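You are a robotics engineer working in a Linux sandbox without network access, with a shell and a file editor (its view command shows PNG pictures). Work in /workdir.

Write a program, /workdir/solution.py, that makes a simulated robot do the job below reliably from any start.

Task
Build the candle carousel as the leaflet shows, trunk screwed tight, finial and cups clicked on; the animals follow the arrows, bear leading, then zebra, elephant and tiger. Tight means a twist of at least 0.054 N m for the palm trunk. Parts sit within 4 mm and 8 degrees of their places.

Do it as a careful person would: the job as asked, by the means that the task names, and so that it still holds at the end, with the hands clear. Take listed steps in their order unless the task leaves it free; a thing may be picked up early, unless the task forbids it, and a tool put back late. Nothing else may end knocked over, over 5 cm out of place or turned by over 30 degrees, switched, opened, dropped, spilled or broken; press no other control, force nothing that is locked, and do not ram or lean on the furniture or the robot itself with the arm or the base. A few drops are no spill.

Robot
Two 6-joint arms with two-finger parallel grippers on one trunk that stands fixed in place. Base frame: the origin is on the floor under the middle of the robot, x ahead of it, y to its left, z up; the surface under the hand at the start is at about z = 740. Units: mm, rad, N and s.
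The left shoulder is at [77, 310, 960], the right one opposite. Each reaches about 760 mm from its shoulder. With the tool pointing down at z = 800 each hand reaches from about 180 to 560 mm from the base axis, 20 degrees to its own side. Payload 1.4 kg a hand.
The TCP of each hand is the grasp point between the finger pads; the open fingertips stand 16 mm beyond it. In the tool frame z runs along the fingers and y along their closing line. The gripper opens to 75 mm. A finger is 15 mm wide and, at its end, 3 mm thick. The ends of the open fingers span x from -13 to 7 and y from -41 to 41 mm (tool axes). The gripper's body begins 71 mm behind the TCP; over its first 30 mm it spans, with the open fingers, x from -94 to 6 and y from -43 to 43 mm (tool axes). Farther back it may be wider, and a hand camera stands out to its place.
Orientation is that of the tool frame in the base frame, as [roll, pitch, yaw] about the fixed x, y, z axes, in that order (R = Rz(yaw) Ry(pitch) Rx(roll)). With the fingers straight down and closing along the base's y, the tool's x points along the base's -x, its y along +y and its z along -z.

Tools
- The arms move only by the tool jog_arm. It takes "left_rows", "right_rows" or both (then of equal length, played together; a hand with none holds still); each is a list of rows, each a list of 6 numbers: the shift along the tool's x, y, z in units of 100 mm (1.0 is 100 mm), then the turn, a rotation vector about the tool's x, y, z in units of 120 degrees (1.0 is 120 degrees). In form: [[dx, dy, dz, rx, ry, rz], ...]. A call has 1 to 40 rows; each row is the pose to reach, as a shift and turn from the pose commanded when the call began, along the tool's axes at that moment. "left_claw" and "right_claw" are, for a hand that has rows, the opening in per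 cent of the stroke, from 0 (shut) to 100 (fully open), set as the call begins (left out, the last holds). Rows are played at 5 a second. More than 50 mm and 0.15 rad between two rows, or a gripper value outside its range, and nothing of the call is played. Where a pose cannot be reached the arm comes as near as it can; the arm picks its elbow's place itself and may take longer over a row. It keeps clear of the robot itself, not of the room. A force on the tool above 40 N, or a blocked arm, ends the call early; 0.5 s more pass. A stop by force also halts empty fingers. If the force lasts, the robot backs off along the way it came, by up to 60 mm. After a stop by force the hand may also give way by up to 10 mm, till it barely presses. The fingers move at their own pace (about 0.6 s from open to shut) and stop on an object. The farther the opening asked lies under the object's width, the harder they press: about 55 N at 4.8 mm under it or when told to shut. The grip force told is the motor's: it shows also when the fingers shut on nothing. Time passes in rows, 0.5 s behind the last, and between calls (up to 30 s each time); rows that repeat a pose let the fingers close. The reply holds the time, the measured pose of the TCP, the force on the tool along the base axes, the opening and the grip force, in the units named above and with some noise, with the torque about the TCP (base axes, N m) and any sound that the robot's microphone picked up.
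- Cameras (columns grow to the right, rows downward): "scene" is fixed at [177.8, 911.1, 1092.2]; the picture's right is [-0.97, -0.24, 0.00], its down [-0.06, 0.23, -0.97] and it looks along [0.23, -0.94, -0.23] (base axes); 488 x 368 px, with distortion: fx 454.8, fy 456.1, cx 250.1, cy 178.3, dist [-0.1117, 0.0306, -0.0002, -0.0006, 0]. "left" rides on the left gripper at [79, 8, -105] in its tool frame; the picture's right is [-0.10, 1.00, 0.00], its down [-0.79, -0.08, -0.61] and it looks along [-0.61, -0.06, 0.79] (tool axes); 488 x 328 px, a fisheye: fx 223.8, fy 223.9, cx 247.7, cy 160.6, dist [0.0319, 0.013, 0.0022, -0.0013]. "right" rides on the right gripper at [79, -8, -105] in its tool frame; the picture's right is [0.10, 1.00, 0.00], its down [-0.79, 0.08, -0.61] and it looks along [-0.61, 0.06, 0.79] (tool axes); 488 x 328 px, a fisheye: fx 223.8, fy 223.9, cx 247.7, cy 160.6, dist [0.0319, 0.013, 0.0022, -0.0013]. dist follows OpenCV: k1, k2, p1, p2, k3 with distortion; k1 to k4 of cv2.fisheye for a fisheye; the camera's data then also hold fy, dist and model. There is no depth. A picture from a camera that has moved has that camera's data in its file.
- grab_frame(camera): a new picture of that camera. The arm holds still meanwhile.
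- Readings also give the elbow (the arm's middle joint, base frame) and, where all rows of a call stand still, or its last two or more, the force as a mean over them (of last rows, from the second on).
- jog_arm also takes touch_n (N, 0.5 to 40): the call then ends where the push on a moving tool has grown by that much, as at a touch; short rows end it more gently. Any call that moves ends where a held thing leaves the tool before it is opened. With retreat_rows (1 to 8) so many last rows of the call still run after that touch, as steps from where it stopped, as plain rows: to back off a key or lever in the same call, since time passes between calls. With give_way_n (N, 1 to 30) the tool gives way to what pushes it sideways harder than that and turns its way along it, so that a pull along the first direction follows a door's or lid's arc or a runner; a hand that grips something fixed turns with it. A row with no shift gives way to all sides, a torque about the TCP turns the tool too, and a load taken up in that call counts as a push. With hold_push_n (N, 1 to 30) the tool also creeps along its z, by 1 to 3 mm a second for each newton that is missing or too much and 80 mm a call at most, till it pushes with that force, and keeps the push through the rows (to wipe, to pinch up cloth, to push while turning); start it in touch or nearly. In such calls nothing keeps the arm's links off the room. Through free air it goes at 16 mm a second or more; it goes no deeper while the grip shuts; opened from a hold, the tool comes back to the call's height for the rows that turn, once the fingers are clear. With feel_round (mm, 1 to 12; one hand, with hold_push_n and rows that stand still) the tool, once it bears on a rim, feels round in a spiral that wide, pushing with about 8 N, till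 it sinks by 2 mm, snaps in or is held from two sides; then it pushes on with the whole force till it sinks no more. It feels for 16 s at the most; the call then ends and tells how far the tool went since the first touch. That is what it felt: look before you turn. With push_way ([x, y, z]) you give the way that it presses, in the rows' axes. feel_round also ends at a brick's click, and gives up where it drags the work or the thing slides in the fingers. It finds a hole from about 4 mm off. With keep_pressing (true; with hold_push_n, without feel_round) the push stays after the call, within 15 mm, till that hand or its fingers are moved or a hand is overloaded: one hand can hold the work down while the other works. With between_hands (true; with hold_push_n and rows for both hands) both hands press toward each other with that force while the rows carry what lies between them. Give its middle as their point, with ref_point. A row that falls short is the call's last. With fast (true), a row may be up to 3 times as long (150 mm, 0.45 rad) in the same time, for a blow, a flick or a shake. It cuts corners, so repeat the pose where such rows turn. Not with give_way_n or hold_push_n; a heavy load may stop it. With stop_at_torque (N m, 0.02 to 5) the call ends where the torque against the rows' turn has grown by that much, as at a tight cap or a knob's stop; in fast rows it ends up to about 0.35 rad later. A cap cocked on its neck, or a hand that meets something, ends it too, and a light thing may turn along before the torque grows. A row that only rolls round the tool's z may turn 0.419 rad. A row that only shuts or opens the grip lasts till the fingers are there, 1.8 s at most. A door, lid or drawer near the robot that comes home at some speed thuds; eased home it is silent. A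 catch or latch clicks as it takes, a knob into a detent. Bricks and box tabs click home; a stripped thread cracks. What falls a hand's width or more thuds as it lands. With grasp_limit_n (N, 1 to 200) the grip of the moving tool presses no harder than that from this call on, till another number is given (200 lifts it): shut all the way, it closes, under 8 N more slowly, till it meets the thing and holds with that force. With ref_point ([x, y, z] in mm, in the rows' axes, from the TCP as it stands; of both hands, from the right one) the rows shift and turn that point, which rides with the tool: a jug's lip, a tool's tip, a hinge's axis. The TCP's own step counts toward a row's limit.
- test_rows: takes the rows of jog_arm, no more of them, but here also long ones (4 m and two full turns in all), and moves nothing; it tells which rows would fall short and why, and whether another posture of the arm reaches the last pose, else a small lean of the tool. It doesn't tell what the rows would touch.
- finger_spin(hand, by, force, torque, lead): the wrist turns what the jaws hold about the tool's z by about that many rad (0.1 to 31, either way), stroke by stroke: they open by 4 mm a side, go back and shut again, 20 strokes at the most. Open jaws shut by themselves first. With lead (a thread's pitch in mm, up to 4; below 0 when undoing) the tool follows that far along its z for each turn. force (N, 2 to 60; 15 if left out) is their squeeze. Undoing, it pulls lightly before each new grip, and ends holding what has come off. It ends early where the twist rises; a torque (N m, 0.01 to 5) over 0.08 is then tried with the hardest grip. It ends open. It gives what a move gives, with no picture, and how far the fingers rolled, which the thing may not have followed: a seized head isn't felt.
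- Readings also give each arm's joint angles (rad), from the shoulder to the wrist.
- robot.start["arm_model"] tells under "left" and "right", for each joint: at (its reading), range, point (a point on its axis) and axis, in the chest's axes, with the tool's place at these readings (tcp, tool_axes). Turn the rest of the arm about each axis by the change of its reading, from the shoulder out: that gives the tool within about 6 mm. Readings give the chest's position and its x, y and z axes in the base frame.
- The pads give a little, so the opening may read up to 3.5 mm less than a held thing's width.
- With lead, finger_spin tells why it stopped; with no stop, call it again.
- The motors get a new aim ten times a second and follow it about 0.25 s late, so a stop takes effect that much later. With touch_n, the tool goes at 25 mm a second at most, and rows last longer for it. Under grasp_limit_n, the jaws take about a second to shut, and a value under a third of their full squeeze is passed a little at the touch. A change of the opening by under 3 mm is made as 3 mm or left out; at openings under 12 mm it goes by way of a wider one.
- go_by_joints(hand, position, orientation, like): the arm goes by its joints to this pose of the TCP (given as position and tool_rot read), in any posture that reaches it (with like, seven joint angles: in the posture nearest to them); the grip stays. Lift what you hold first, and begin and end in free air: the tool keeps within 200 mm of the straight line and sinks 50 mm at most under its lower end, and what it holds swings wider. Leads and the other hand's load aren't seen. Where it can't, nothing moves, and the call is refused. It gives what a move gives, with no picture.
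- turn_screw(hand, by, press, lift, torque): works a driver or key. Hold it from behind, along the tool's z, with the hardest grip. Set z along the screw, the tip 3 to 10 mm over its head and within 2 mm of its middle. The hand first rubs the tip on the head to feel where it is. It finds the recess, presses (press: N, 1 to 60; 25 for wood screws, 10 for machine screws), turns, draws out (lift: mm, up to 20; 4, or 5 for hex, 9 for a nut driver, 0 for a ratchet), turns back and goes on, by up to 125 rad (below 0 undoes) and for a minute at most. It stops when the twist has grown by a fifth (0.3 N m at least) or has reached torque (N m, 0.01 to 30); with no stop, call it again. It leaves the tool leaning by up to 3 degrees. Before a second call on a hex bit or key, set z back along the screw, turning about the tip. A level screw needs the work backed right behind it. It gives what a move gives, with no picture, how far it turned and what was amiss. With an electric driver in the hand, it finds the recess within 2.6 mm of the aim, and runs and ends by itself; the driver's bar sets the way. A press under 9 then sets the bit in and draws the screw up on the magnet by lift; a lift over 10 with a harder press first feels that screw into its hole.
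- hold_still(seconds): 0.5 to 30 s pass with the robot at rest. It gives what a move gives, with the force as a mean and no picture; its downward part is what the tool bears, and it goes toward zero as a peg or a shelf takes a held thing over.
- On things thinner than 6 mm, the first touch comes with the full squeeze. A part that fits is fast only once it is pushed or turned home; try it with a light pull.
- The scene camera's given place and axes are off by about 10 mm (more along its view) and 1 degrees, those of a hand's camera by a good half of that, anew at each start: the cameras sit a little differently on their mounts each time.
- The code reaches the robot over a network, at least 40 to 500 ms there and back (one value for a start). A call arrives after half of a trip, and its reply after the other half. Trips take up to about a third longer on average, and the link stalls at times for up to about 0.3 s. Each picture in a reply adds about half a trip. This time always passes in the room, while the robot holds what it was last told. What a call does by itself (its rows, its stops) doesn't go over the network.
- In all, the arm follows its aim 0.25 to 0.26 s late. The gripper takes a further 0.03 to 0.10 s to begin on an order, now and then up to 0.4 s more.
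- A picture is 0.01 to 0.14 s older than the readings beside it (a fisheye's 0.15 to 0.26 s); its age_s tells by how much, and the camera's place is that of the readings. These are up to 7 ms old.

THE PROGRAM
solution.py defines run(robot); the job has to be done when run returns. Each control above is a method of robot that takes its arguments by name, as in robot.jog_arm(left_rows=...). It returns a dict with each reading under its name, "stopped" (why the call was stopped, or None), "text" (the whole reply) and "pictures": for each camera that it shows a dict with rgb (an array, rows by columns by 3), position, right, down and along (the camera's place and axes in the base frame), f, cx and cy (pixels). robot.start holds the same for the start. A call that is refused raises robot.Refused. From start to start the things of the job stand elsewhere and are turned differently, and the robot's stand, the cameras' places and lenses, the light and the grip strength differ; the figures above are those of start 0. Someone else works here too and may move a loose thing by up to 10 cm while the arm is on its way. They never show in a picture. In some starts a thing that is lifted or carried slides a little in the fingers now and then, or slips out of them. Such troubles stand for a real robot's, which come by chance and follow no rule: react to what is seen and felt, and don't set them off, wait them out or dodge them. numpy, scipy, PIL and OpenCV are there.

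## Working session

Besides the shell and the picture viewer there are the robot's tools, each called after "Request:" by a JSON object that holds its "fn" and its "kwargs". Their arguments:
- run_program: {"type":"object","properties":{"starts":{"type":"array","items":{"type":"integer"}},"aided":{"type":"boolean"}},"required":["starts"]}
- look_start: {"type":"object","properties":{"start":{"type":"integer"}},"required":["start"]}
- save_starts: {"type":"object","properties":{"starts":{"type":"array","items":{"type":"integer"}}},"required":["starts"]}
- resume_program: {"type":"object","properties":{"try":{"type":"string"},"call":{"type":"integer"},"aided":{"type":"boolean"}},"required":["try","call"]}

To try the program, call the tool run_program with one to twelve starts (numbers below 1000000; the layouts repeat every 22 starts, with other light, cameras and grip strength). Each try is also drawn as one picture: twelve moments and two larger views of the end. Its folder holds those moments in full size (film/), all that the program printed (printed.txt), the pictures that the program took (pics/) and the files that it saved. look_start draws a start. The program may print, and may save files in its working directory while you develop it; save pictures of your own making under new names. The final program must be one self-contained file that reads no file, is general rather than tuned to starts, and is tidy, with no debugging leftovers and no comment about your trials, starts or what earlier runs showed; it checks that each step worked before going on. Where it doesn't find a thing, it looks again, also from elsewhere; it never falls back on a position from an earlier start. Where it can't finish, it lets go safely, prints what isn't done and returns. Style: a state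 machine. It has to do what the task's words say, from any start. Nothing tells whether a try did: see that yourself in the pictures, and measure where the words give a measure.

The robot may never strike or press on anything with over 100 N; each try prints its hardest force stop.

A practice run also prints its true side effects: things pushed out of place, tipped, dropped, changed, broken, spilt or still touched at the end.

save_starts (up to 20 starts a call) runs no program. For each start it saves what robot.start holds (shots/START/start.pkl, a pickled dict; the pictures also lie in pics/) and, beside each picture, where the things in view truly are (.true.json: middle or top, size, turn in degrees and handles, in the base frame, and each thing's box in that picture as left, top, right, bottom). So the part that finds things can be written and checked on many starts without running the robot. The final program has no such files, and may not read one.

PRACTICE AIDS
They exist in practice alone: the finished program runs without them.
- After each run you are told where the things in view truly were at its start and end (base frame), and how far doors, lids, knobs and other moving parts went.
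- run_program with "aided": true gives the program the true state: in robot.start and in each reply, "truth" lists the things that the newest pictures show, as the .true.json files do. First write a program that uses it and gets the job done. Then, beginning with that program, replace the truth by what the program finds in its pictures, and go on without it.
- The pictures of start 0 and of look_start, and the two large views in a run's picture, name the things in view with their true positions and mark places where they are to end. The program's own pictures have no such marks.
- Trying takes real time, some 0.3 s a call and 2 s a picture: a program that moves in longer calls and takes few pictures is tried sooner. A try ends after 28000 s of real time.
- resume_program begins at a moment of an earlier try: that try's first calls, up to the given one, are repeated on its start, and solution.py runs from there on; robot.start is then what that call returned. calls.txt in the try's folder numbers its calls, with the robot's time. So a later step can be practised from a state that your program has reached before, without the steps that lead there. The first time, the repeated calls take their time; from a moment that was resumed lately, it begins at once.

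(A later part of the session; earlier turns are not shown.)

Request:
{"fn": "run_program", "kwargs": {"starts": [0], "aided": true}}

```text
start 0: the program ran to its end; ended at 34 s after 27 calls; force stops 0; side effects: none; picture: runs/004_start0/film.png
truly, at the start (base frame, mm): carousel base middle [485.0, -131.0, 770.0], turned -91.0 degrees; brass collar middle [389.0, 12.0, 748.0], turned -13.0 degrees; carousel turntable middle [595.0, -342.0, 761.0], turned 123.0 degrees; wooden tiger middle [291.0, 55.0, 758.0], turned 34.0 degrees; wooden elephant middle [370.0, 184.0, 760.0], turned 131.0 degrees; wooden zebra middle [276.0, 190.0, 763.0], turned 2.0 degrees; wooden bear middle [316.0, -58.0, 758.0], turned -130.0 degrees; palm crown middle [322.0, -300.0, 751.0], turned 98.0 degrees; carousel fan middle [428.0, -360.0, 754.0], turned 100.0 degrees; thin red candle middle [389.0, 123.0, 779.0], turned 88.0 degrees; thin red candle middle [439.0, 121.0, 779.0], turned 88.0 degrees; thin red candle middle [489.0, 120.0, 779.0], turned 88.0 degrees; thin red candle middle [539.0, 118.0, 779.0], turned 88.0 degrees; palm trunk middle [592.0, 66.0, 813.0], turned 88.0 degrees; brass finial middle [612.0, -92.0, 750.0], turned 63.0 degrees; candle cup middle [636.0, -19.0, 755.0], turned 72.0 degrees
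truly, at the end (base frame, mm): carousel base middle [485.0, -131.0, 770.0], turned -91.0 degrees; brass collar middle [389.0, 12.0, 748.0], turned -13.0 degrees; carousel turntable middle [595.0, -342.0, 761.0], turned 123.0 degrees; wooden tiger middle [291.0, 55.0, 758.0], turned 34.0 degrees; wooden elephant middle [370.0, 184.0, 760.0], turned 131.0 degrees; wooden zebra middle [276.0, 190.0, 763.0], turned 2.0 degrees; wooden bear middle [316.0, -58.0, 758.0], turned -130.0 degrees; palm crown middle [322.0, -300.0, 751.0], turned 98.0 degrees; carousel fan middle [428.0, -360.0, 754.0], turned 100.0 degrees; thin red candle middle [389.0, 123.0, 779.0], turned 88.0 degrees; thin red candle middle [439.0, 121.0, 779.0], turned 88.0 degrees; thin red candle middle [489.0, 120.0, 779.0], turned 88.0 degrees; thin red candle middle [539.0, 118.0, 779.0], turned 88.0 degrees; palm trunk middle [592.0, 66.0, 813.0], turned 88.0 degrees; brass finial middle [612.0, -92.0, 750.0], turned 63.0 degrees; candle cup middle [636.0, -19.0, 755.0], turned 72.0 degrees
, 0.0, 1.894, 0.497, 1.799, 0.244]
right_elbow: [81.0, -293.1, 1224.1]
right joints allow a turn about the tool's z of: [1.745, -2.269]
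chest position: [0.1, 0.1, 960.1]
chest axes: [[1.0, 0.0, 0.0], [0.0, 1.0, 0.0], [0.0, 0.0, 1.0]]
dict_keys(['stopped', 'text', 't', 'left_position', 'left_tool_rot', 'left_contact_force', 'left_moment', 'left_width', 'left_grasp_force', 'left_joint angles', 'left_elbow', 'right_position', 'right_tool_rot', 'right_contact_force', 'right_moment', 'right_width', 'right_grasp_force', 'right_joint angles', 'right_elbow', "right joints allow a turn about the tool's z of", 'chest position', 'chest axes', 'truth', 'pictures'])
look real 1.3
taken dict_keys(['stopped', 'text', 'taken', 'truth', 'pictures'])
go [ 730 -290 1000] err [-0.6  0.5  3.4] [ 0.1 -0.3 -0.3] F [-2.1, 0.1, -0.2] w 74.9 stop None t 5.6 pics [] real 2.2
look real 1.4
go [ 730 -185 1000] err [ 1.2 -0.5  4.2] [ 0.1 -0.4  0.3] F [-2.6, -0.5, 0.0] w 74.9 stop None t 7.9 pics [] real 1.2
look real 1.1
go [ 730  -80 1000] err [ -2.8 -32.5 -15.2] [-0.6  1.9  0.4] F [-1.5, -0.4, 0.1] w 74.9 stop None t 10.1 pics [] real 1.1
look real 1.0
go [ 730   25 1000] err [  -4.6 -135.1  -27.1] [-1.1  3.3  0.3] F [0.4, 0.9, -0.3] w 74.9 stop None t 11.8 pics [] real 0.9
look real 1.1
go [690  25 920] err [  -0.3 -132.7   -4.9] [-0.2  0.5  0.2] F [1.3, 1.1, -0.3] w 74.9 stop None t 14.1 pics [] real 1.2
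look real 1.0
go [690 -80 920] err [  -2.9 -132.9   -5.5] [-0.1  0.9 -0.4] F [-1.9, 0.8, -0.6] w 74.9 stop None t 16.4 pics [] real 1.1
look real 0.9
go [ 690 -185  920] err [  -3.8 -132.8   -7.2] [ 0.   0.9 -0.4] F [0.3, -0.4, -0.1] w 74.9 stop None t 18.6 pics [] real 1.1
look real 1.1
go [ 690 -290  920] err [   0.4 -121.1    5.2] [-0.1 -0.5  1.4] F [-3.9, 3.2, 0.7] w 74.9 stop None t 21.0 pics [] real 1.1
look real 1.1
go [ 650 -290  850] err [   5.  -122.6    7.4] [-1.  -1.2  2.3] F [1.8, 1.9, 0.8] w 74.9 stop None t 23.4 pics [] real 1.1
look real 1.3
go [ 650 -185  850] err [  -1.8 -132.8   -4.3] [-0.   0.7  0.3] F [0.7, 0.2, 0.2] w 74.9 stop None t 25.8 pics [] real 1.2
look real 0.9
go [650 -80 850] err [  -1.3 -132.1    5.1] [ 0.1 -0.6  0.3] F [-0.5, -0.5, 0.6] w 74.9 stop None t 28.1 pics [] real 1.1
look real 1.1
go [650  25 850] err [  -2.8 -130.5    3.7] [ 0.2 -0.2  0.3] F [-0.8, -0.6, 0.5] w 74.9 stop None t 30.4 pics [] real 1.0
look real 1.3
go [ 450 -195 1000] err [  15.7 -123.1   -9.5] [-0.3 -6.  -0.3] F [-2.5, 0.2, -1.5] w 74.9 stop None t 33.9 pics [] real 1.7
```

```bash
cd /workdir; ls -R runs/004_start0 | head -80; head -c 1500 runs/004_start0/printed.txt; grep -v '^go\|^look' runs/004_start0/printed.txt | tail -32 | cut -c1-300; cat runs/004_start0/calls.txt | cut -c1-200| head
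```

```text
runs/004_start0:
calls.txt
film
film.png
log.pkl
pics
printed.txt
solution.py

runs/004_start0/film:
00_0s.png
01_6s.png
02_6s.png
03_12s.png
04_12s.png
05_19s.png
06_19s.png
07_24s.png
08_24s.png
09_30s.png
10_30s.png
11_34s.png

runs/004_start0/pics:
000_left.json
000_left.png
000_right.json
000_right.png
000_scene.json
000_scene.png
002_right.json
002_right.png
005_right.json
005_right.png
007_right.json
007_right.png
009_right.json
009_right.png
012_right.json
012_right.png
014_right.json
014_right.png
016_right.json
016_right.png
019_right.json
019_right.png
021_right.json
021_right.png
023_right.json
023_right.png
026_right.json
026_right.png
028_right.json
028_right.png
031_right.json
031_right.png
/workdir/runs/004_start0 ['.link', 'solution.py', 'printed.txt', 'pics'] 3.13.15 (main, Aug  5 2026, 12:25:43) [GCC 15.3.0] 2
['Refused', 'start']
dict_keys(['stopped', 'text', 't', 'left_position', 'left_tool_rot', 'left_contact_force', 'left_moment', 'left_width', 'left_grasp_force', 'left_joint angles', 'left_elbow', 'right_position', 'right_tool_rot', 'right_contact_force', 'right_moment', 'right_width', 'right_grasp_force', 'right_joint angles', 'right_elbow', 'chest position', 'chest axes', 'truth', 'pictures', 'arm_model'])
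[{'name': 'carousel base', 'centre': [485.0, -131.0, 770.0], 'size': [196.0, 196.0, 60.0], 'yaw': -91.0, 'tilt': 0, 'foot_top_z': [740.0, 800.0]}, {'name': 'brass collar', 'centre': [389.0, 12.0, 748.0], 'size': [20.0, 20.0, 16.0], 'yaw': -13.0, 'tilt': 0, 'foot_top_z': [740.0, 756.0]}, {'name': 'carousel turntable', 'centre': [595.0, -342.0, 761.0], 'size': [108.0, 108.0, 43.0], 'yaw': 123.0, 'tilt': 0, 'foot_top_z': [740.0, 783.0]}, {'name': 'wooden tiger', 'centre': [291.0, 55.0, 758.0], 'size': [43.0, 16.0, 36.0], 'yaw': 34.0, 'tilt': 0, 'foot_top_z': [740.0, 776.0]}, {'name': 'wooden elephant', 'centre': [370.0, 184.0, 760.0], 'size': [40.0, 16.0, 41.0], 'yaw': 131.0, 'tilt': 0, 'foot_top_z': [740.0, 781.0]}, {'name': 'wooden zebra', 'centre': [276.0, 190.0, 763.0], 'size': [40.0, 16.0, 46.0], 'yaw': 2.0, 'tilt': 0, 'foot_top_z': [740.0, 786.0]}, {'name': 'wooden bear', 'centre': [316.0, -58.0, 758.0], 'size': [39.0, 16.0, 36.0], 'yaw': -130.0,/workdir/runs/004_start0 ['.link', 'solution.py', 'printed.txt', 'pics'] 3.13.15 (main, Aug  5 2026, 12:25:43) [GCC 15.3.0] 2
['Refused', 'start']
dict_keys(['stopped', 'text', 't', 'left_position', 'left_tool_rot', 'left_contact_force', 'left_moment', 'left_width', 'left_grasp_force', 'left_joint angles', 'left_elbow', 'right_position', 'right_tool_rot', 'right_contact_force', 'right_moment', 'right_width', 'right_grasp_force', 'right_joint a
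[{'name': 'carousel base', 'centre': [485.0, -131.0, 770.0], 'size': [196.0, 196.0, 60.0], 'yaw': -91.0, 'tilt': 0, 'foot_top_z': [740.0, 800.0]}, {'name': 'brass collar', 'centre': [389.0, 12.0, 748.0], 'size': [20.0, 20.0, 16.0], 'yaw': -13.0, 'tilt': 0, 'foot_top_z': [740.0, 756.0]}, {'name': 'ca
t: 2.1
left_position: [275.1, 447.1, 1009.3]
left_tool_rot: [3.124, 0.007, -3.14]
left_contact_force: [-0.1, 0.2, -0.5]
left_moment: [0.03, -0.02, 0.0]
left_width: 74.9
left_grasp_force: 0.0
left_joint angles: [-0.51, 0.091, 0.0, 1.613, 1.424, 1.583, -0.508]
left_elbow: [97.8, 321.0, 1223.1]
right_position: [449.8, -194.1, 996.9]
right_tool_rot: [3.138, 0.771, 3.138]
right_contact_force: [1.3, -0.8, 0.2]
right_moment: [0.03, 0.02, 0.01]
right_width: 74.9
right_grasp_force: 0.1
right_joint angles: [0.332, 0.007, 0.0, 1.894, 0.497, 1.799, 0.244]
right_elbow: [81.0, -293.1, 1224.1]
right joints allow a turn about the tool's z of: [1.745, -2.269]
chest position: [0.1, 0.1, 960.1]
chest axes: [[1.0, 0.0, 0.0], [0.0, 1.0, 0.0], [0.0, 0.0, 1.0]]
dict_keys(['stopped', 'text', 't', 'left_position', 'left_tool_rot', 'left_contact_force', 'left_moment', 'left_width', 'left_grasp_force', 'left_joint angles', 'left_elbow', 'right_position', 'right_tool_rot', 'right_contact_force', 'right_moment', 'right_width', 'right_grasp_force', 'right_joint a
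taken dict_keys(['stopped', 'text', 'taken', 'truth', 'pictures'])
1 2.1 s jog_arm
2 2.5 s grab_frame
3 5.6 s jog_arm
4 6.0 s grab_frame
5 7.9 s jog_arm
6 8.3 s grab_frame
7 10.1 s jog_arm
8 10.4 s grab_frame
9 11.8 s jog_arm
10 12.2 s grab_frame
```

```bash
cd /workdir; python3 - <<'E'
import cv2,glob,numpy as np,pickle
fs=sorted(glob.glob('runs/004_start0/pics/*_right.png'))
ims=[cv2.resize(cv2.imread(f)[::-1,::-1][110:],None,fx=2,fy=2,interpolation=cv2.INTER_CUBIC) for f in fs[1:]]
cv2.imwrite('v/a.png',np.vstack([np.hstack(ims[i:i+2]) for i in range(0,6,2)]))
cv2.imwrite('v/b.png',np.vstack([np.hstack(ims[i:i+2]) for i in range(6,12,2)]))
L=pickle.load(open('runs/004_start0/log.pkl','rb'))
print(L[6]['text'][-900:]); print({k:v for k,v in L[1].items() if k not in('truth','pictures')},{k:v for k,v in L[1]['pictures']['right'].items() if k!='rgb'})
E
```

```text
t: 10.1
left_position: [275.0, 447.2, 1009.3]
left_tool_rot: [3.124, 0.007, -3.14]
left_contact_force: [0.0, 0.3, 0.7]
left_moment: [0.01, -0.01, 0.01]
left_width: 74.9
left_grasp_force: 0.1
left_joint angles: [-0.51, 0.091, 0.0, 1.613, 1.424, 1.583, -0.508]
left_elbow: [97.8, 321.0, 1223.1]
right_position: [727.2, -112.5, 984.8]
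right_tool_rot: [-3.117, 1.101, -3.113]
right_contact_force: [-1.5, -0.4, 0.1]
right_moment: [-0.01, -0.01, 0.03]
right_width: 74.9
right_grasp_force: 0.0
right_joint angles: [0.335, 1.203, 0.0, 0.288, 0.574, 1.869, 0.145]
right_elbow: [311.9, -212.0, 1054.9]
right hand out of reach, approached as far as the arm can: row 3 (row 3: the arm is stretched; short by 33.0 mm and 0.0 rad)
right joints allow a turn about the tool's z of: [1.92, 0.0]
chest position: [0.1, 0.1, 960.1]
chest axes: [[1.0, 0.0, 0.0], [0.0, 1.0, 0.0], [0.0, 0.0, 1.0]]
{'stopped': None, 'text': 'taken', 'taken': ''} {'position': array([ 319.9, -201.8, 1016.8]), 'right': array([-0.0698,  0.9954, -0.0664]), 'down': array([0.1364, 0.0755, 0.9878]), 'along': array([ 0.9882,  0.0598, -0.1412]), 'f': 223.8, 'cx': 247.7, 'cy': 160.6, 'fy': 223.9, 'dist': array([ 0.0319,  0.013 ,  0.0022, -0.0013]), 'model': 'fisheye', 'age_s': 0.165}
```

View /workdir/v/a.png

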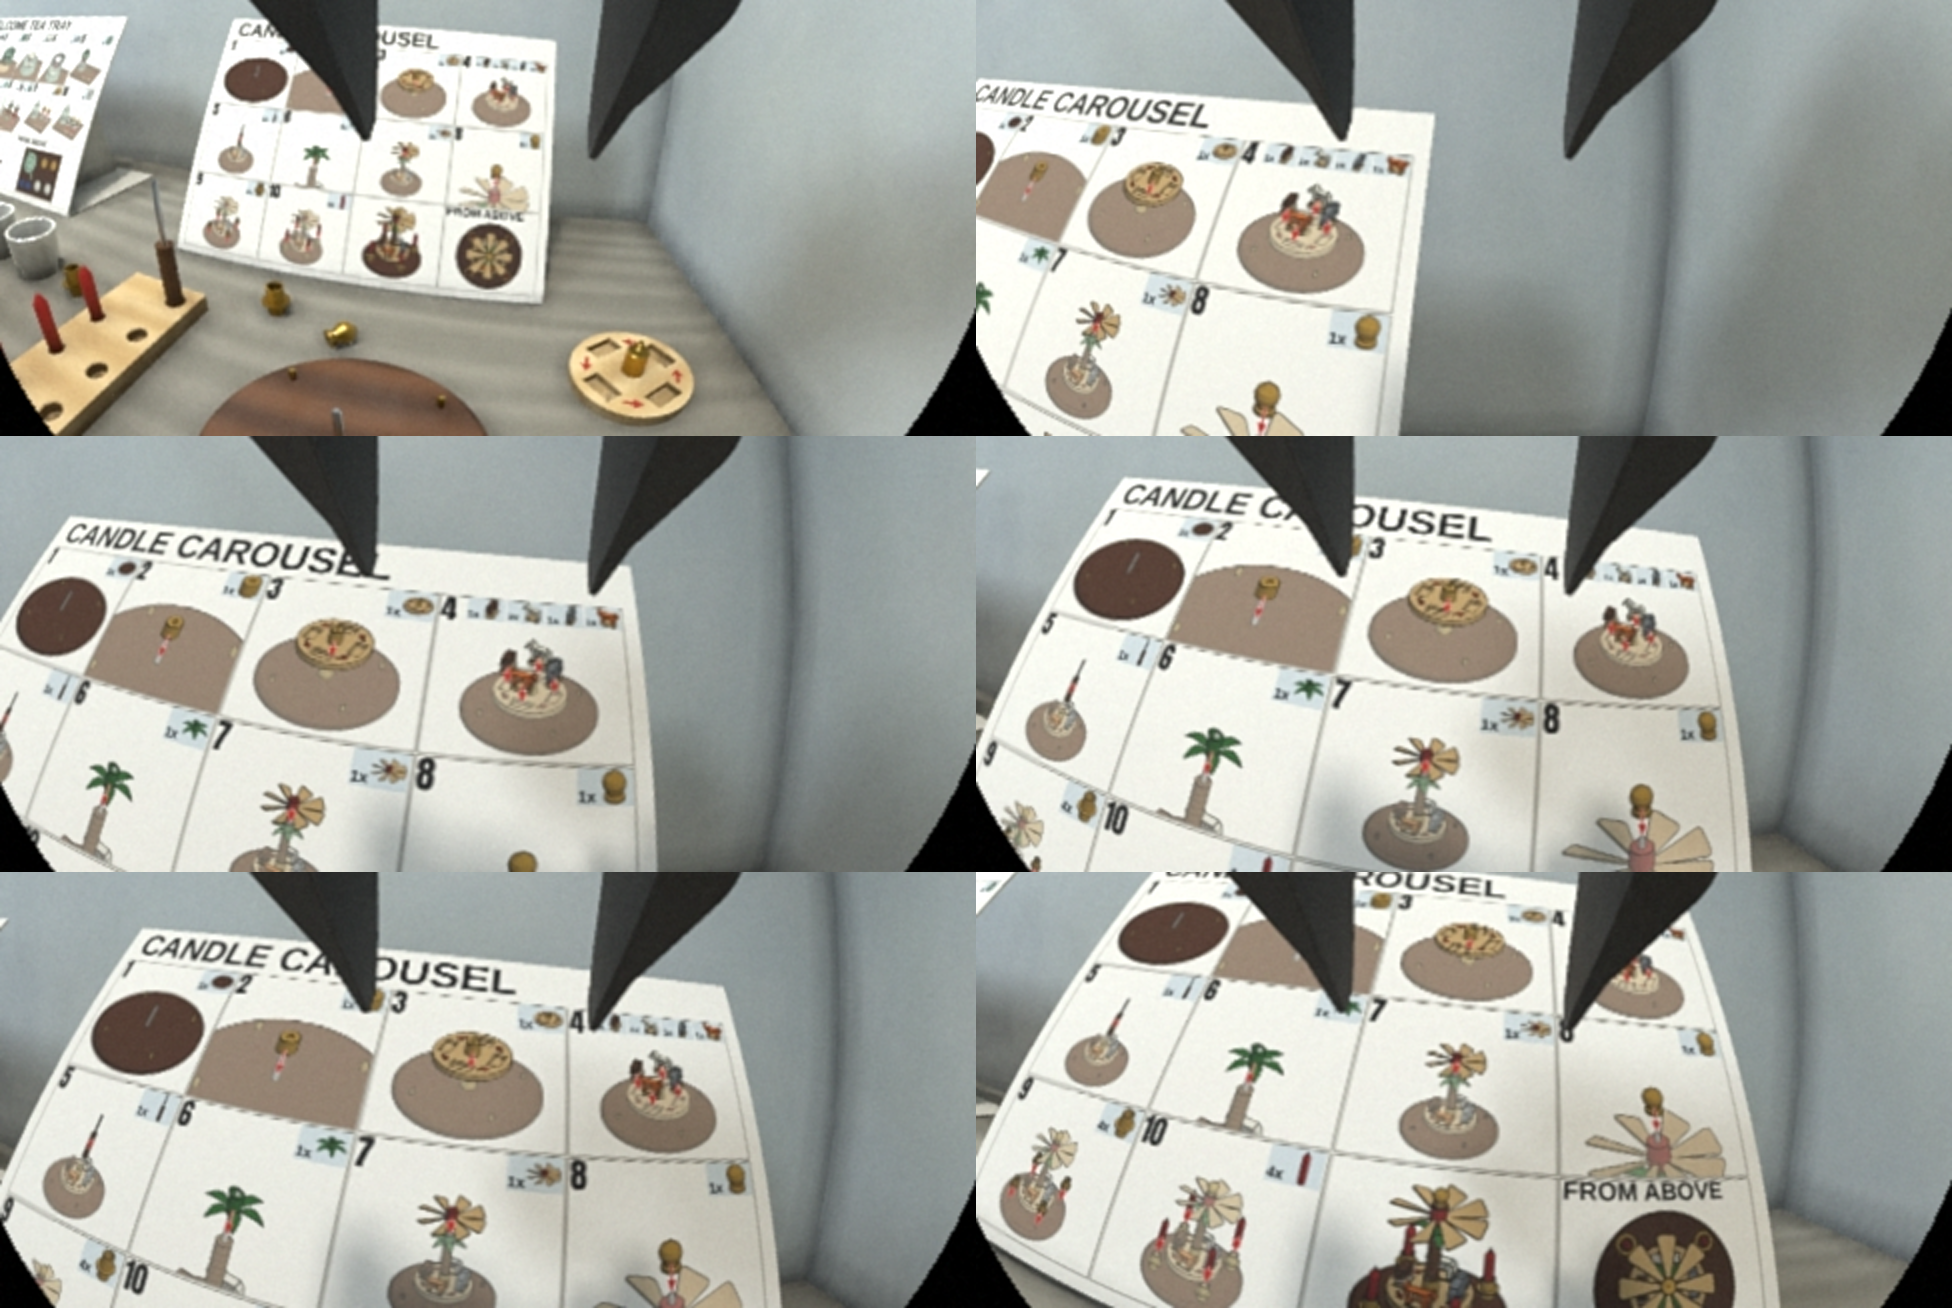

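View /workdir/v/b.png

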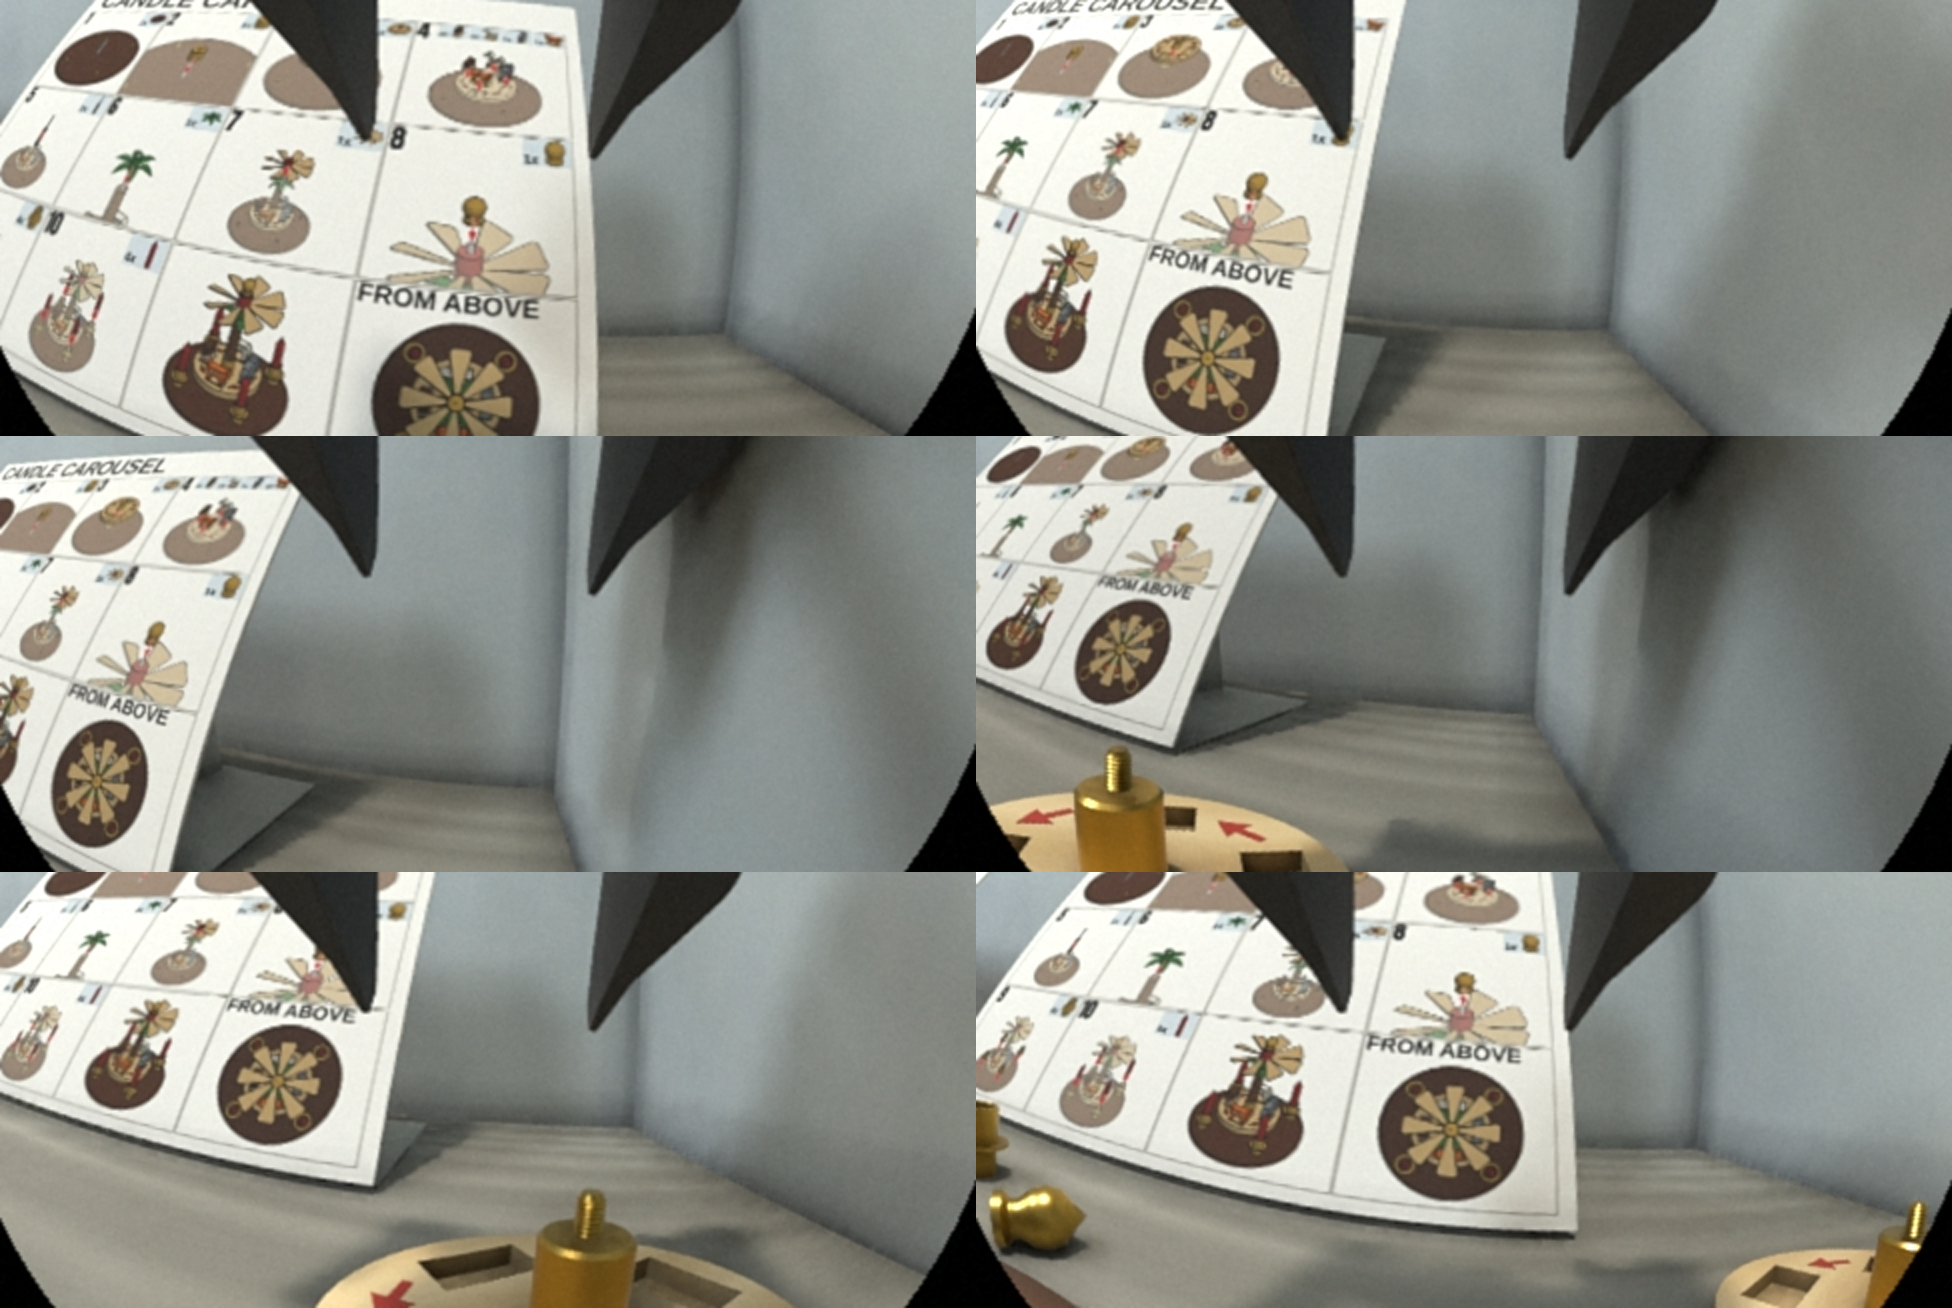

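```bash
cd /workdir
python3 - <<'E'
import pickle,numpy as np
from scipy.spatial.transform import Rotation as Rot
np.set_printoptions(precision=3,suppress=True,linewidth=150)
for side in ('right','left'):
  A=[]
  for s in range(0,40):
    m=pickle.load(open(f'shots/{s}/start.pkl','rb'))['arm_model'][side]
    P=np.array(m['point']);X=np.array(m['axis']);q=np.array(m['at']);tcp=np.array(m['tcp']);R=np.array(m['tool_axes']).T
    tgt=np.array([0,0,0,np.pi/2,np.pi/2,np.pi/2,0])
    for i in range(7):
        if i==2: continue
        r=Rot.from_rotvec(X[i]/np.linalg.norm(X[i])*(tgt[i]-q[i])).as_matrix()
        P[i+1:]=(P[i+1:]-P[i])@r.T+P[i]; X[i+1:]=X[i+1:]@r.T; tcp=r@(tcp-P[i])+P[i]; R=r@R
    A.append(np.r_[np.c_[P,X].ravel(),tcp,R.ravel()])
  A=np.array(A); m=A.mean(0); print(side,A.std(0).max()); print(m[:42].reshape(7,6)); print(m[42:].reshape(4,3))
E
```

```text
right 0.03939224023804411
[[  60.    -300.     -40.9      0.       0.       1.   ]
 [  80.006 -299.985   -0.       0.       1.       0.   ]
 [  80.006 -299.985   -0.       0.       0.       0.   ]
 [  80.01  -299.971  263.996    0.       1.       0.   ]
 [ 325.005 -299.981  323.996    0.       1.       0.   ]
 [ 364.497 -300.004  249.996   -1.       0.      -0.   ]
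 [ 325.001 -299.996  214.695    0.       0.      -1.   ]]
[[ 281.009 -299.998   83.708]
 [  -1.       0.       0.   ]
 [  -0.       1.       0.   ]
 [  -0.       0.      -1.   ]]
left 0.03766440091792336
[[ 60.    300.    -40.9     0.      0.     -1.   ]
 [ 80.004 299.972  -0.     -0.      1.      0.   ]
 [ 80.004 299.972  -0.      0.      0.      0.   ]
 [ 80.001 299.979 263.998  -0.      1.     -0.   ]
 [325.003 299.976 323.998  -0.      1.      0.   ]
 [364.496 300.005 250.      1.      0.     -0.   ]
 [325.003 299.997 214.698   0.     -0.      1.   ]]
[[280.998 300.002  83.698]
 [ -1.     -0.     -0.   ]
 [ -0.      1.      0.   ]
 [  0.      0.     -1.   ]]
```

```bash
cd /workdir; cat > kin.py <<'E'
import numpy as np
from scipy.spatial.transform import Rotation as Rot
DOWN=np.diag([-1.,1,-1])
def Rx(a): c,s=np.cos(a),np.sin(a); return np.array([[1,0,0],[0,c,-s],[0,s,c]])
def Ry(a): c,s=np.cos(a),np.sin(a); return np.array([[c,0,s],[0,1,0],[-s,0,c]])
def Rz(a): c,s=np.cos(a),np.sin(a); return np.array([[c,-s,0],[s,c,0],[0,0,1]])
SH={'right':np.array([60.,-300,960]),'left':np.array([60.,300,960])}
TOOL=np.array([44,0,166.3])
def canon(side,q):
    s=1 if side=='right' else -1
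    return np.array([s*q[0],q[1],q[3]-np.pi/2,q[4]-np.pi/2,-s*(q[5]-np.pi/2),-s*q[6]])
def fk(side,a):
    f=a[1]+a[2]+a[3]
    R=Rz(a[0])@Ry(f)@Rx(a[4])@Rz(a[5])@DOWN
    W=SH[side]+Rz(a[0])@(np.array([20,0,0])+Ry(a[1])@[0,0,264]+Ry(a[1]+a[2])@[245,0,60]+Ry(f)@[0,0,-74])
    return W+R@TOOL,R
LO=np.array([-2.5,-1.536,.035-np.pi/2,-1.536-np.pi/2,-1.536,-2.059]); HI=np.array([2.5,2.059,3.054-np.pi/2,1.536-np.pi/2,1.536,2.059])
L2=np.hypot(245,60); B2=np.arctan2(245,60)
def ik(side,p,R):
    W=np.asarray(p,float)-R@TOOL-SH[side]
    a0=np.arctan2(W[1],W[0]); M=Rz(-a0)@R@DOWN
    a4=np.arcsin(np.clip(-M[1,2],-1,1)); f=np.arctan2(M[0,2],M[2,2]); a5=np.arctan2(M[1,0],M[1,1])
    x=np.hypot(W[0],W[1])-20+74*np.sin(f); z=W[2]+74*np.cos(f); d=np.hypot(x,z)
    slack=264+L2-d
    e=np.arccos(np.clip((d*d-264**2-L2**2)/(2*264*L2),-1,1))
    a1=np.arctan2(x,z)-np.arctan2(L2*np.sin(e),264+L2*np.cos(e)); a2=e-B2
    a=np.array([a0,a1,a2,f-a1-a2,a4,a5])
    return a,slack,min((a-LO).min(),(HI-a).min())
def ori(yaw=0,pitch=0,roll=0): return Rz(np.radians(yaw))@Ry(-np.radians(pitch))@Rx(np.radians(roll))@DOWN
E
python3 - <<'E'
from kin import *
import pickle
np.set_printoptions(precision=3,suppress=True,linewidth=150)
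L=pickle.load(open('runs/004_start0/log.pkl','rb'))
for r in L[:8:2]:
  for side in ('right','left'):
    a=canon(side,r[side+'_joint angles']); p,R=fk(side,a)
    Rm=Rot.from_euler('xyz',r[side+'_tool_rot']).as_matrix()
    print(p-r[side+'_position'],Rot.from_matrix(R@Rm.T).as_rotvec(),ik(side,r[side+'_position'],Rm)[0]-a,ik(side,r[side+'_position'],Rm)[1])
print('reach radial (min,max) by z and pitch')
for z in (755,800,870,950,1000):
    o=[]
    for pitch in (-30,-15,0,15,30,40,50,60):
        ok=[r for r in range(100,800,2) if (lambda t:t[1]>3 and t[2]>0.03)(ik('right',[60+r,-300,z],ori(0,pitch)))]
        o.append(f'{pitch}:{min(ok)}-{max(ok)}' if ok else f'{pitch}:none')
    print(z,' '.join(o))
E
cat kin.py > base_x.py; cat >> base_x.py <<'E'
import cv2, time, os, pickle, sys
LOG=[]
class Arm:
    def __init__(s,robot,side):
        s.r=robot; s.side=side; s.last=robot.start; s.quiet=True
        s.p,s.R=s.pose()
    def pose(s):
        return np.array(s.last[s.side+'_position'],float),Rot.from_euler('xyz',s.last[s.side+'_tool_rot']).as_matrix()
    def rows(s,p,R,step=35,rstep=0.14,hold=0):
        d=s.R.T@(np.asarray(p,float)-s.p); w=Rot.from_matrix(s.R.T@R).as_rotvec()
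        n=max(1,int(np.ceil(max(np.linalg.norm(d)/step,np.linalg.norm(w)/rstep))))
        rows=[list(np.r_[d/100,w/np.radians(120)]*(k+1)/n) for k in range(n)]
        return [[float(x) for x in r] for r in rows+[rows[-1]]*hold]
    def ok(s,p,R):
        a,sl,m=ik(s.side,p,R); return sl>3 and m>0.02
    def sync(s):
        p,R=s.pose()
        s.last=s.r.go_by_joints(hand=s.side,position=[float(x) for x in p],orientation=list(s.last[s.side+'_tool_rot']),like=list(s.last[s.side+'_joint angles']))
        s.p,s.R=p,R
    def go(s,p,R=None,claw=None,step=35,hold=0,**kw):
        R=s.R if R is None else R
        if not s.ok(p,R): print('unreachable',p); return None
        kw[s.side+'_rows']=s.rows(p,R,step,hold=hold)
        if claw is not None: kw[s.side+'_claw']=claw
        s.last=s.r.jog_arm(**kw); s.p=np.array(p,float); s.R=R
        s.last['cmd']=(s.side,s.p,s.R)
        mp,mR=s.pose()
        if not s.quiet or s.last['stopped'] or 'reach' in s.last['text']: print('go',np.round(p,1),'err',np.round(mp-p,1),np.round(np.degrees(Rot.from_matrix(mR@R.T).as_rotvec()),1),'F',s.last[s.side+'_contact_force'],'w',s.last[s.side+'_width'],'stop',s.last['stopped'],'t',s.last['t'],extra(s.last))
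        LOG.append(s.last)
        return s.last
    def look(s,cam=None,tag=None):
        r=s.r.grab_frame(camera=cam or s.side)
        r['tag']=tag; r['reading']={k:v for k,v in s.last.items() if k not in('truth','pictures')}
        LOG.append(r)
        return r
def extra(r):
    return [l for l in r['text'].split('\n') if not l.startswith(('t:','left_','right_','chest','right joints allow','left joints allow'))]
def save(): pickle.dump(LOG,open('log.pkl','wb'))
def T(robot,name): return [t for t in robot.start['truth'] if name in t['name']][0]
def azim(side,p): return np.degrees(np.arctan2(p[1]-SH[side][1],p[0]-SH[side][0]))
E
cat base_x.py > solution.py; cat >> solution.py <<'E'
def run(robot):
    a=Arm(robot,'right'); a.sync(); print(extra(a.last))
    rng=np.random.default_rng(0)
    c=np.array(T(robot,'base')['centre']); az=azim('right',c)
    R=ori(az,10); p0=np.array([c[0]+20,c[1]+10,850])
    a.go(p0,R,hold=1); a.look(tag='small')
    for ax in range(3):
        for d in list(range(1,9))+list(range(7,-9,-1))+list(range(-7,1)):
            a.go(p0+np.eye(3)[ax]*d*1.5,R)
            if d%4==0: a.look(tag='small')
    for k in range(16):
        a.go(p0+rng.uniform(-25,25,3),ori(az+rng.uniform(-10,10),10+rng.uniform(-5,5),rng.uniform(-5,5)),hold=1); a.go(p0,R,hold=1); a.look(tag='back')
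    for k in range(30):
        while True:
            p=np.array([c[0],c[1],880])+rng.uniform(-1,1,3)*[70,70,40]; R=ori(az+rng.uniform(-100,100),rng.uniform(-5,30),rng.uniform(-15,15))
            v=(np.array([c[0],c[1],760])-p)@R
            if a.ok(p,R) and v[0]>0 and abs(v[1])<50: break
        a.go(p,R,hold=1); a.look(tag='wide')
    save()
E
```

```text
[ 0.097 -0.321  0.044] [-0.001 -0.     0.001] [ 0.001  0.    -0.     0.001 -0.    -0.002] 166.49823963213623
[0.036 0.086 0.011] [-0.     0.001  0.   ] [-0.    -0.001  0.001 -0.001 -0.    -0.   ] 117.05958546164055
[0.123 0.397 0.304] [0.    0.    0.001] [-0.    -0.001  0.003 -0.003 -0.001 -0.   ] 30.59439034670953
[0.036 0.086 0.011] [-0.     0.001  0.   ] [-0.    -0.001  0.001 -0.001 -0.    -0.   ] 117.05958546164055
[-0.05   0.026  0.339] [ 0.001 -0.001  0.001] [ 0.     0.002 -0.003  0.003 -0.001 -0.   ] 17.506253998641
[ 0.136 -0.014  0.011] [-0.     0.001  0.   ] [ 0.    -0.001  0.001 -0.001 -0.    -0.001] 117.08629777568905
[ 0.266 -0.442 -0.253] [ 0.     0.001 -0.002] [ 0.001 -0.017  0.034 -0.018  0.001  0.001] 0.43143098330108387
[ 0.136 -0.014  0.011] [-0.     0.001  0.   ] [ 0.    -0.001  0.001 -0.001 -0.    -0.001] 117.08629777568905
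reach radial (min,max) by z and pitch
755 -30:100-354 -15:100-426 0:100-488 15:124-550 30:192-614 40:234-652 50:268-688 60:326-716
800 -30:100-336 -15:100-416 0:100-482 15:100-546 30:164-610 40:218-650 50:264-688 60:300-718
870 -30:100-288 -15:100-382 0:100-466 15:100-528 30:100-594 40:108-638 50:152-678 60:270-714
950 -30:100-128 -15:100-290 0:100-410 15:100-496 30:100-564 40:100-612 50:108-656 60:160-696
1000 -30:none -15:none 0:108-342 15:100-464 30:100-538 40:100-586 50:100-634 60:124-678
```

Request:
{"fn": "run_program", "kwargs": {"starts": [8,18], "aided": true}}

```text
start 8: the program ran to its end; ended at 266 s after 231 calls; force stops 0; side effects: none; picture: runs/005_start8/film.png
truly, at the start (base frame, mm): carousel base middle [433.0, -115.0, 770.0], turned -90.0 degrees; brass collar middle [294.0, -89.0, 748.0], turned 34.0 degrees; carousel turntable middle [532.0, -309.0, 761.0], turned -76.0 degrees; wooden tiger middle [291.0, 67.0, 758.0], turned 83.0 degrees; wooden elephant middle [614.0, 178.0, 760.0], turned 120.0 degrees; wooden zebra middle [239.0, 199.0, 763.0], turned -63.0 degrees; wooden bear middle [518.0, 172.0, 758.0], turned -119.0 degrees; palm crown middle [271.0, -259.0, 751.0], turned 110.0 degrees; carousel fan middle [362.0, -360.0, 754.0], turned 94.0 degrees; thin red candle middle [345.0, 107.0, 779.0], turned 92.0 degrees; thin red candle middle [395.0, 109.0, 779.0], turned 92.0 degrees; thin red candle middle [445.0, 110.0, 779.0], turned 92.0 degrees; thin red candle middle [495.0, 112.0, 779.0], turned 92.0 degrees; palm trunk middle [551.0, 64.0, 813.0], turned 92.0 degrees; brass finial middle [279.0, -27.0, 750.0], turned -153.0 degrees; candle cup middle [724.0, 111.0, 755.0], turned 60.0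 degrees
truly, at the end (base frame, mm): carousel base middle [433.0, -115.0, 770.0], turned -90.0 degrees; brass collar middle [294.0, -89.0, 748.0], turned 34.0 degrees; carousel turntable middle [532.0, -309.0, 761.0], turned -76.0 degrees; wooden tiger middle [291.0, 67.0, 758.0], turned 83.0 degrees; wooden elephant middle [614.0, 178.0, 760.0], turned 120.0 degrees; wooden zebra middle [239.0, 199.0, 763.0], turned -63.0 degrees; wooden bear middle [518.0, 172.0, 758.0], turned -119.0 degrees; palm crown middle [271.0, -259.0, 751.0], turned 110.0 degrees; carousel fan middle [362.0, -360.0, 754.0], turned 94.0 degrees; thin red candle middle [345.0, 107.0, 779.0], turned 92.0 degrees; thin red candle middle [395.0, 109.0, 779.0], turned 92.0 degrees; thin red candle middle [445.0, 110.0, 779.0], turned 92.0 degrees; thin red candle middle [495.0, 112.0, 779.0], turned 92.0 degrees; palm trunk middle [551.0, 64.0, 813.0], turned 92.0 degrees; brass finial middle [279.0, -27.0, 750.0], turned -153.0 degrees; candle cup middle [724.0, 111.0, 755.0], turned 60.0 degrees
[]

start 18: the program ran to its end; ended at 275 s after 231 calls; force stops 0; side effects: none; picture: runs/005_start18/film.png
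truly, at the start (base frame, mm): carousel base middle [417.0, -148.0, 770.0], turned 172.0 degrees; brass collar middle [357.0, 48.0, 748.0], turned 80.0 degrees; carousel turntable middle [602.0, -379.0, 761.0], turned -60.0 degrees; wooden tiger middle [282.0, -173.0, 758.0], turned -88.0 degrees; wooden elephant middle [385.0, 158.0, 760.0], turned 177.0 degrees; wooden zebra middle [477.0, -294.0, 763.0], turned -10.0 degrees; wooden bear middle [335.0, -13.0, 758.0], turned -1.0 degrees; palm crown middle [291.0, -318.0, 751.0], turned 81.0 degrees; carousel fan middle [429.0, -405.0, 754.0], turned 97.0 degrees; thin red candle middle [410.0, 66.0, 779.0], turned 87.0 degrees; thin red candle middle [460.0, 64.0, 779.0], turned 87.0 degrees; thin red candle middle [510.0, 61.0, 779.0], turned 87.0 degrees; thin red candle middle [560.0, 59.0, 779.0], turned 87.0 degrees; palm trunk middle [612.0, 6.0, 813.0], turned 87.0 degrees; candle cup middle [339.0, 108.0, 755.0], turned 163.0 degrees; candle cup middle [273.0, -14.0, 755.0], turned -162.0 degrees
truly, at the end (base frame, mm): carousel base middle [417.0, -148.0, 770.0], turned 172.0 degrees; brass collar middle [357.0, 48.0, 748.0], turned 80.0 degrees; carousel turntable middle [602.0, -379.0, 761.0], turned -60.0 degrees; wooden tiger middle [282.0, -173.0, 758.0], turned -88.0 degrees; wooden elephant middle [385.0, 158.0, 760.0], turned 177.0 degrees; wooden zebra middle [477.0, -294.0, 763.0], turned -10.0 degrees; wooden bear middle [335.0, -13.0, 758.0], turned -1.0 degrees; palm crown middle [291.0, -318.0, 751.0], turned 81.0 degrees; carousel fan middle [429.0, -405.0, 754.0], turned 97.0 degrees; thin red candle middle [410.0, 66.0, 779.0], turned 87.0 degrees; thin red candle middle [460.0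, 64.0, 779.0], turned 87.0 degrees; thin red candle middle [510.0, 61.0, 779.0], turned 87.0 degrees; thin red candle middle [560.0, 59.0, 779.0], turned 87.0 degrees; palm trunk middle [612.0, 6.0, 813.0], turned 87.0 degrees; brass finial middle [672.0, 76.0, 750.0], turned -24.0 degrees; candle cup middle [339.0, 108.0, 755.0], turned 163.0 degrees
[]
```

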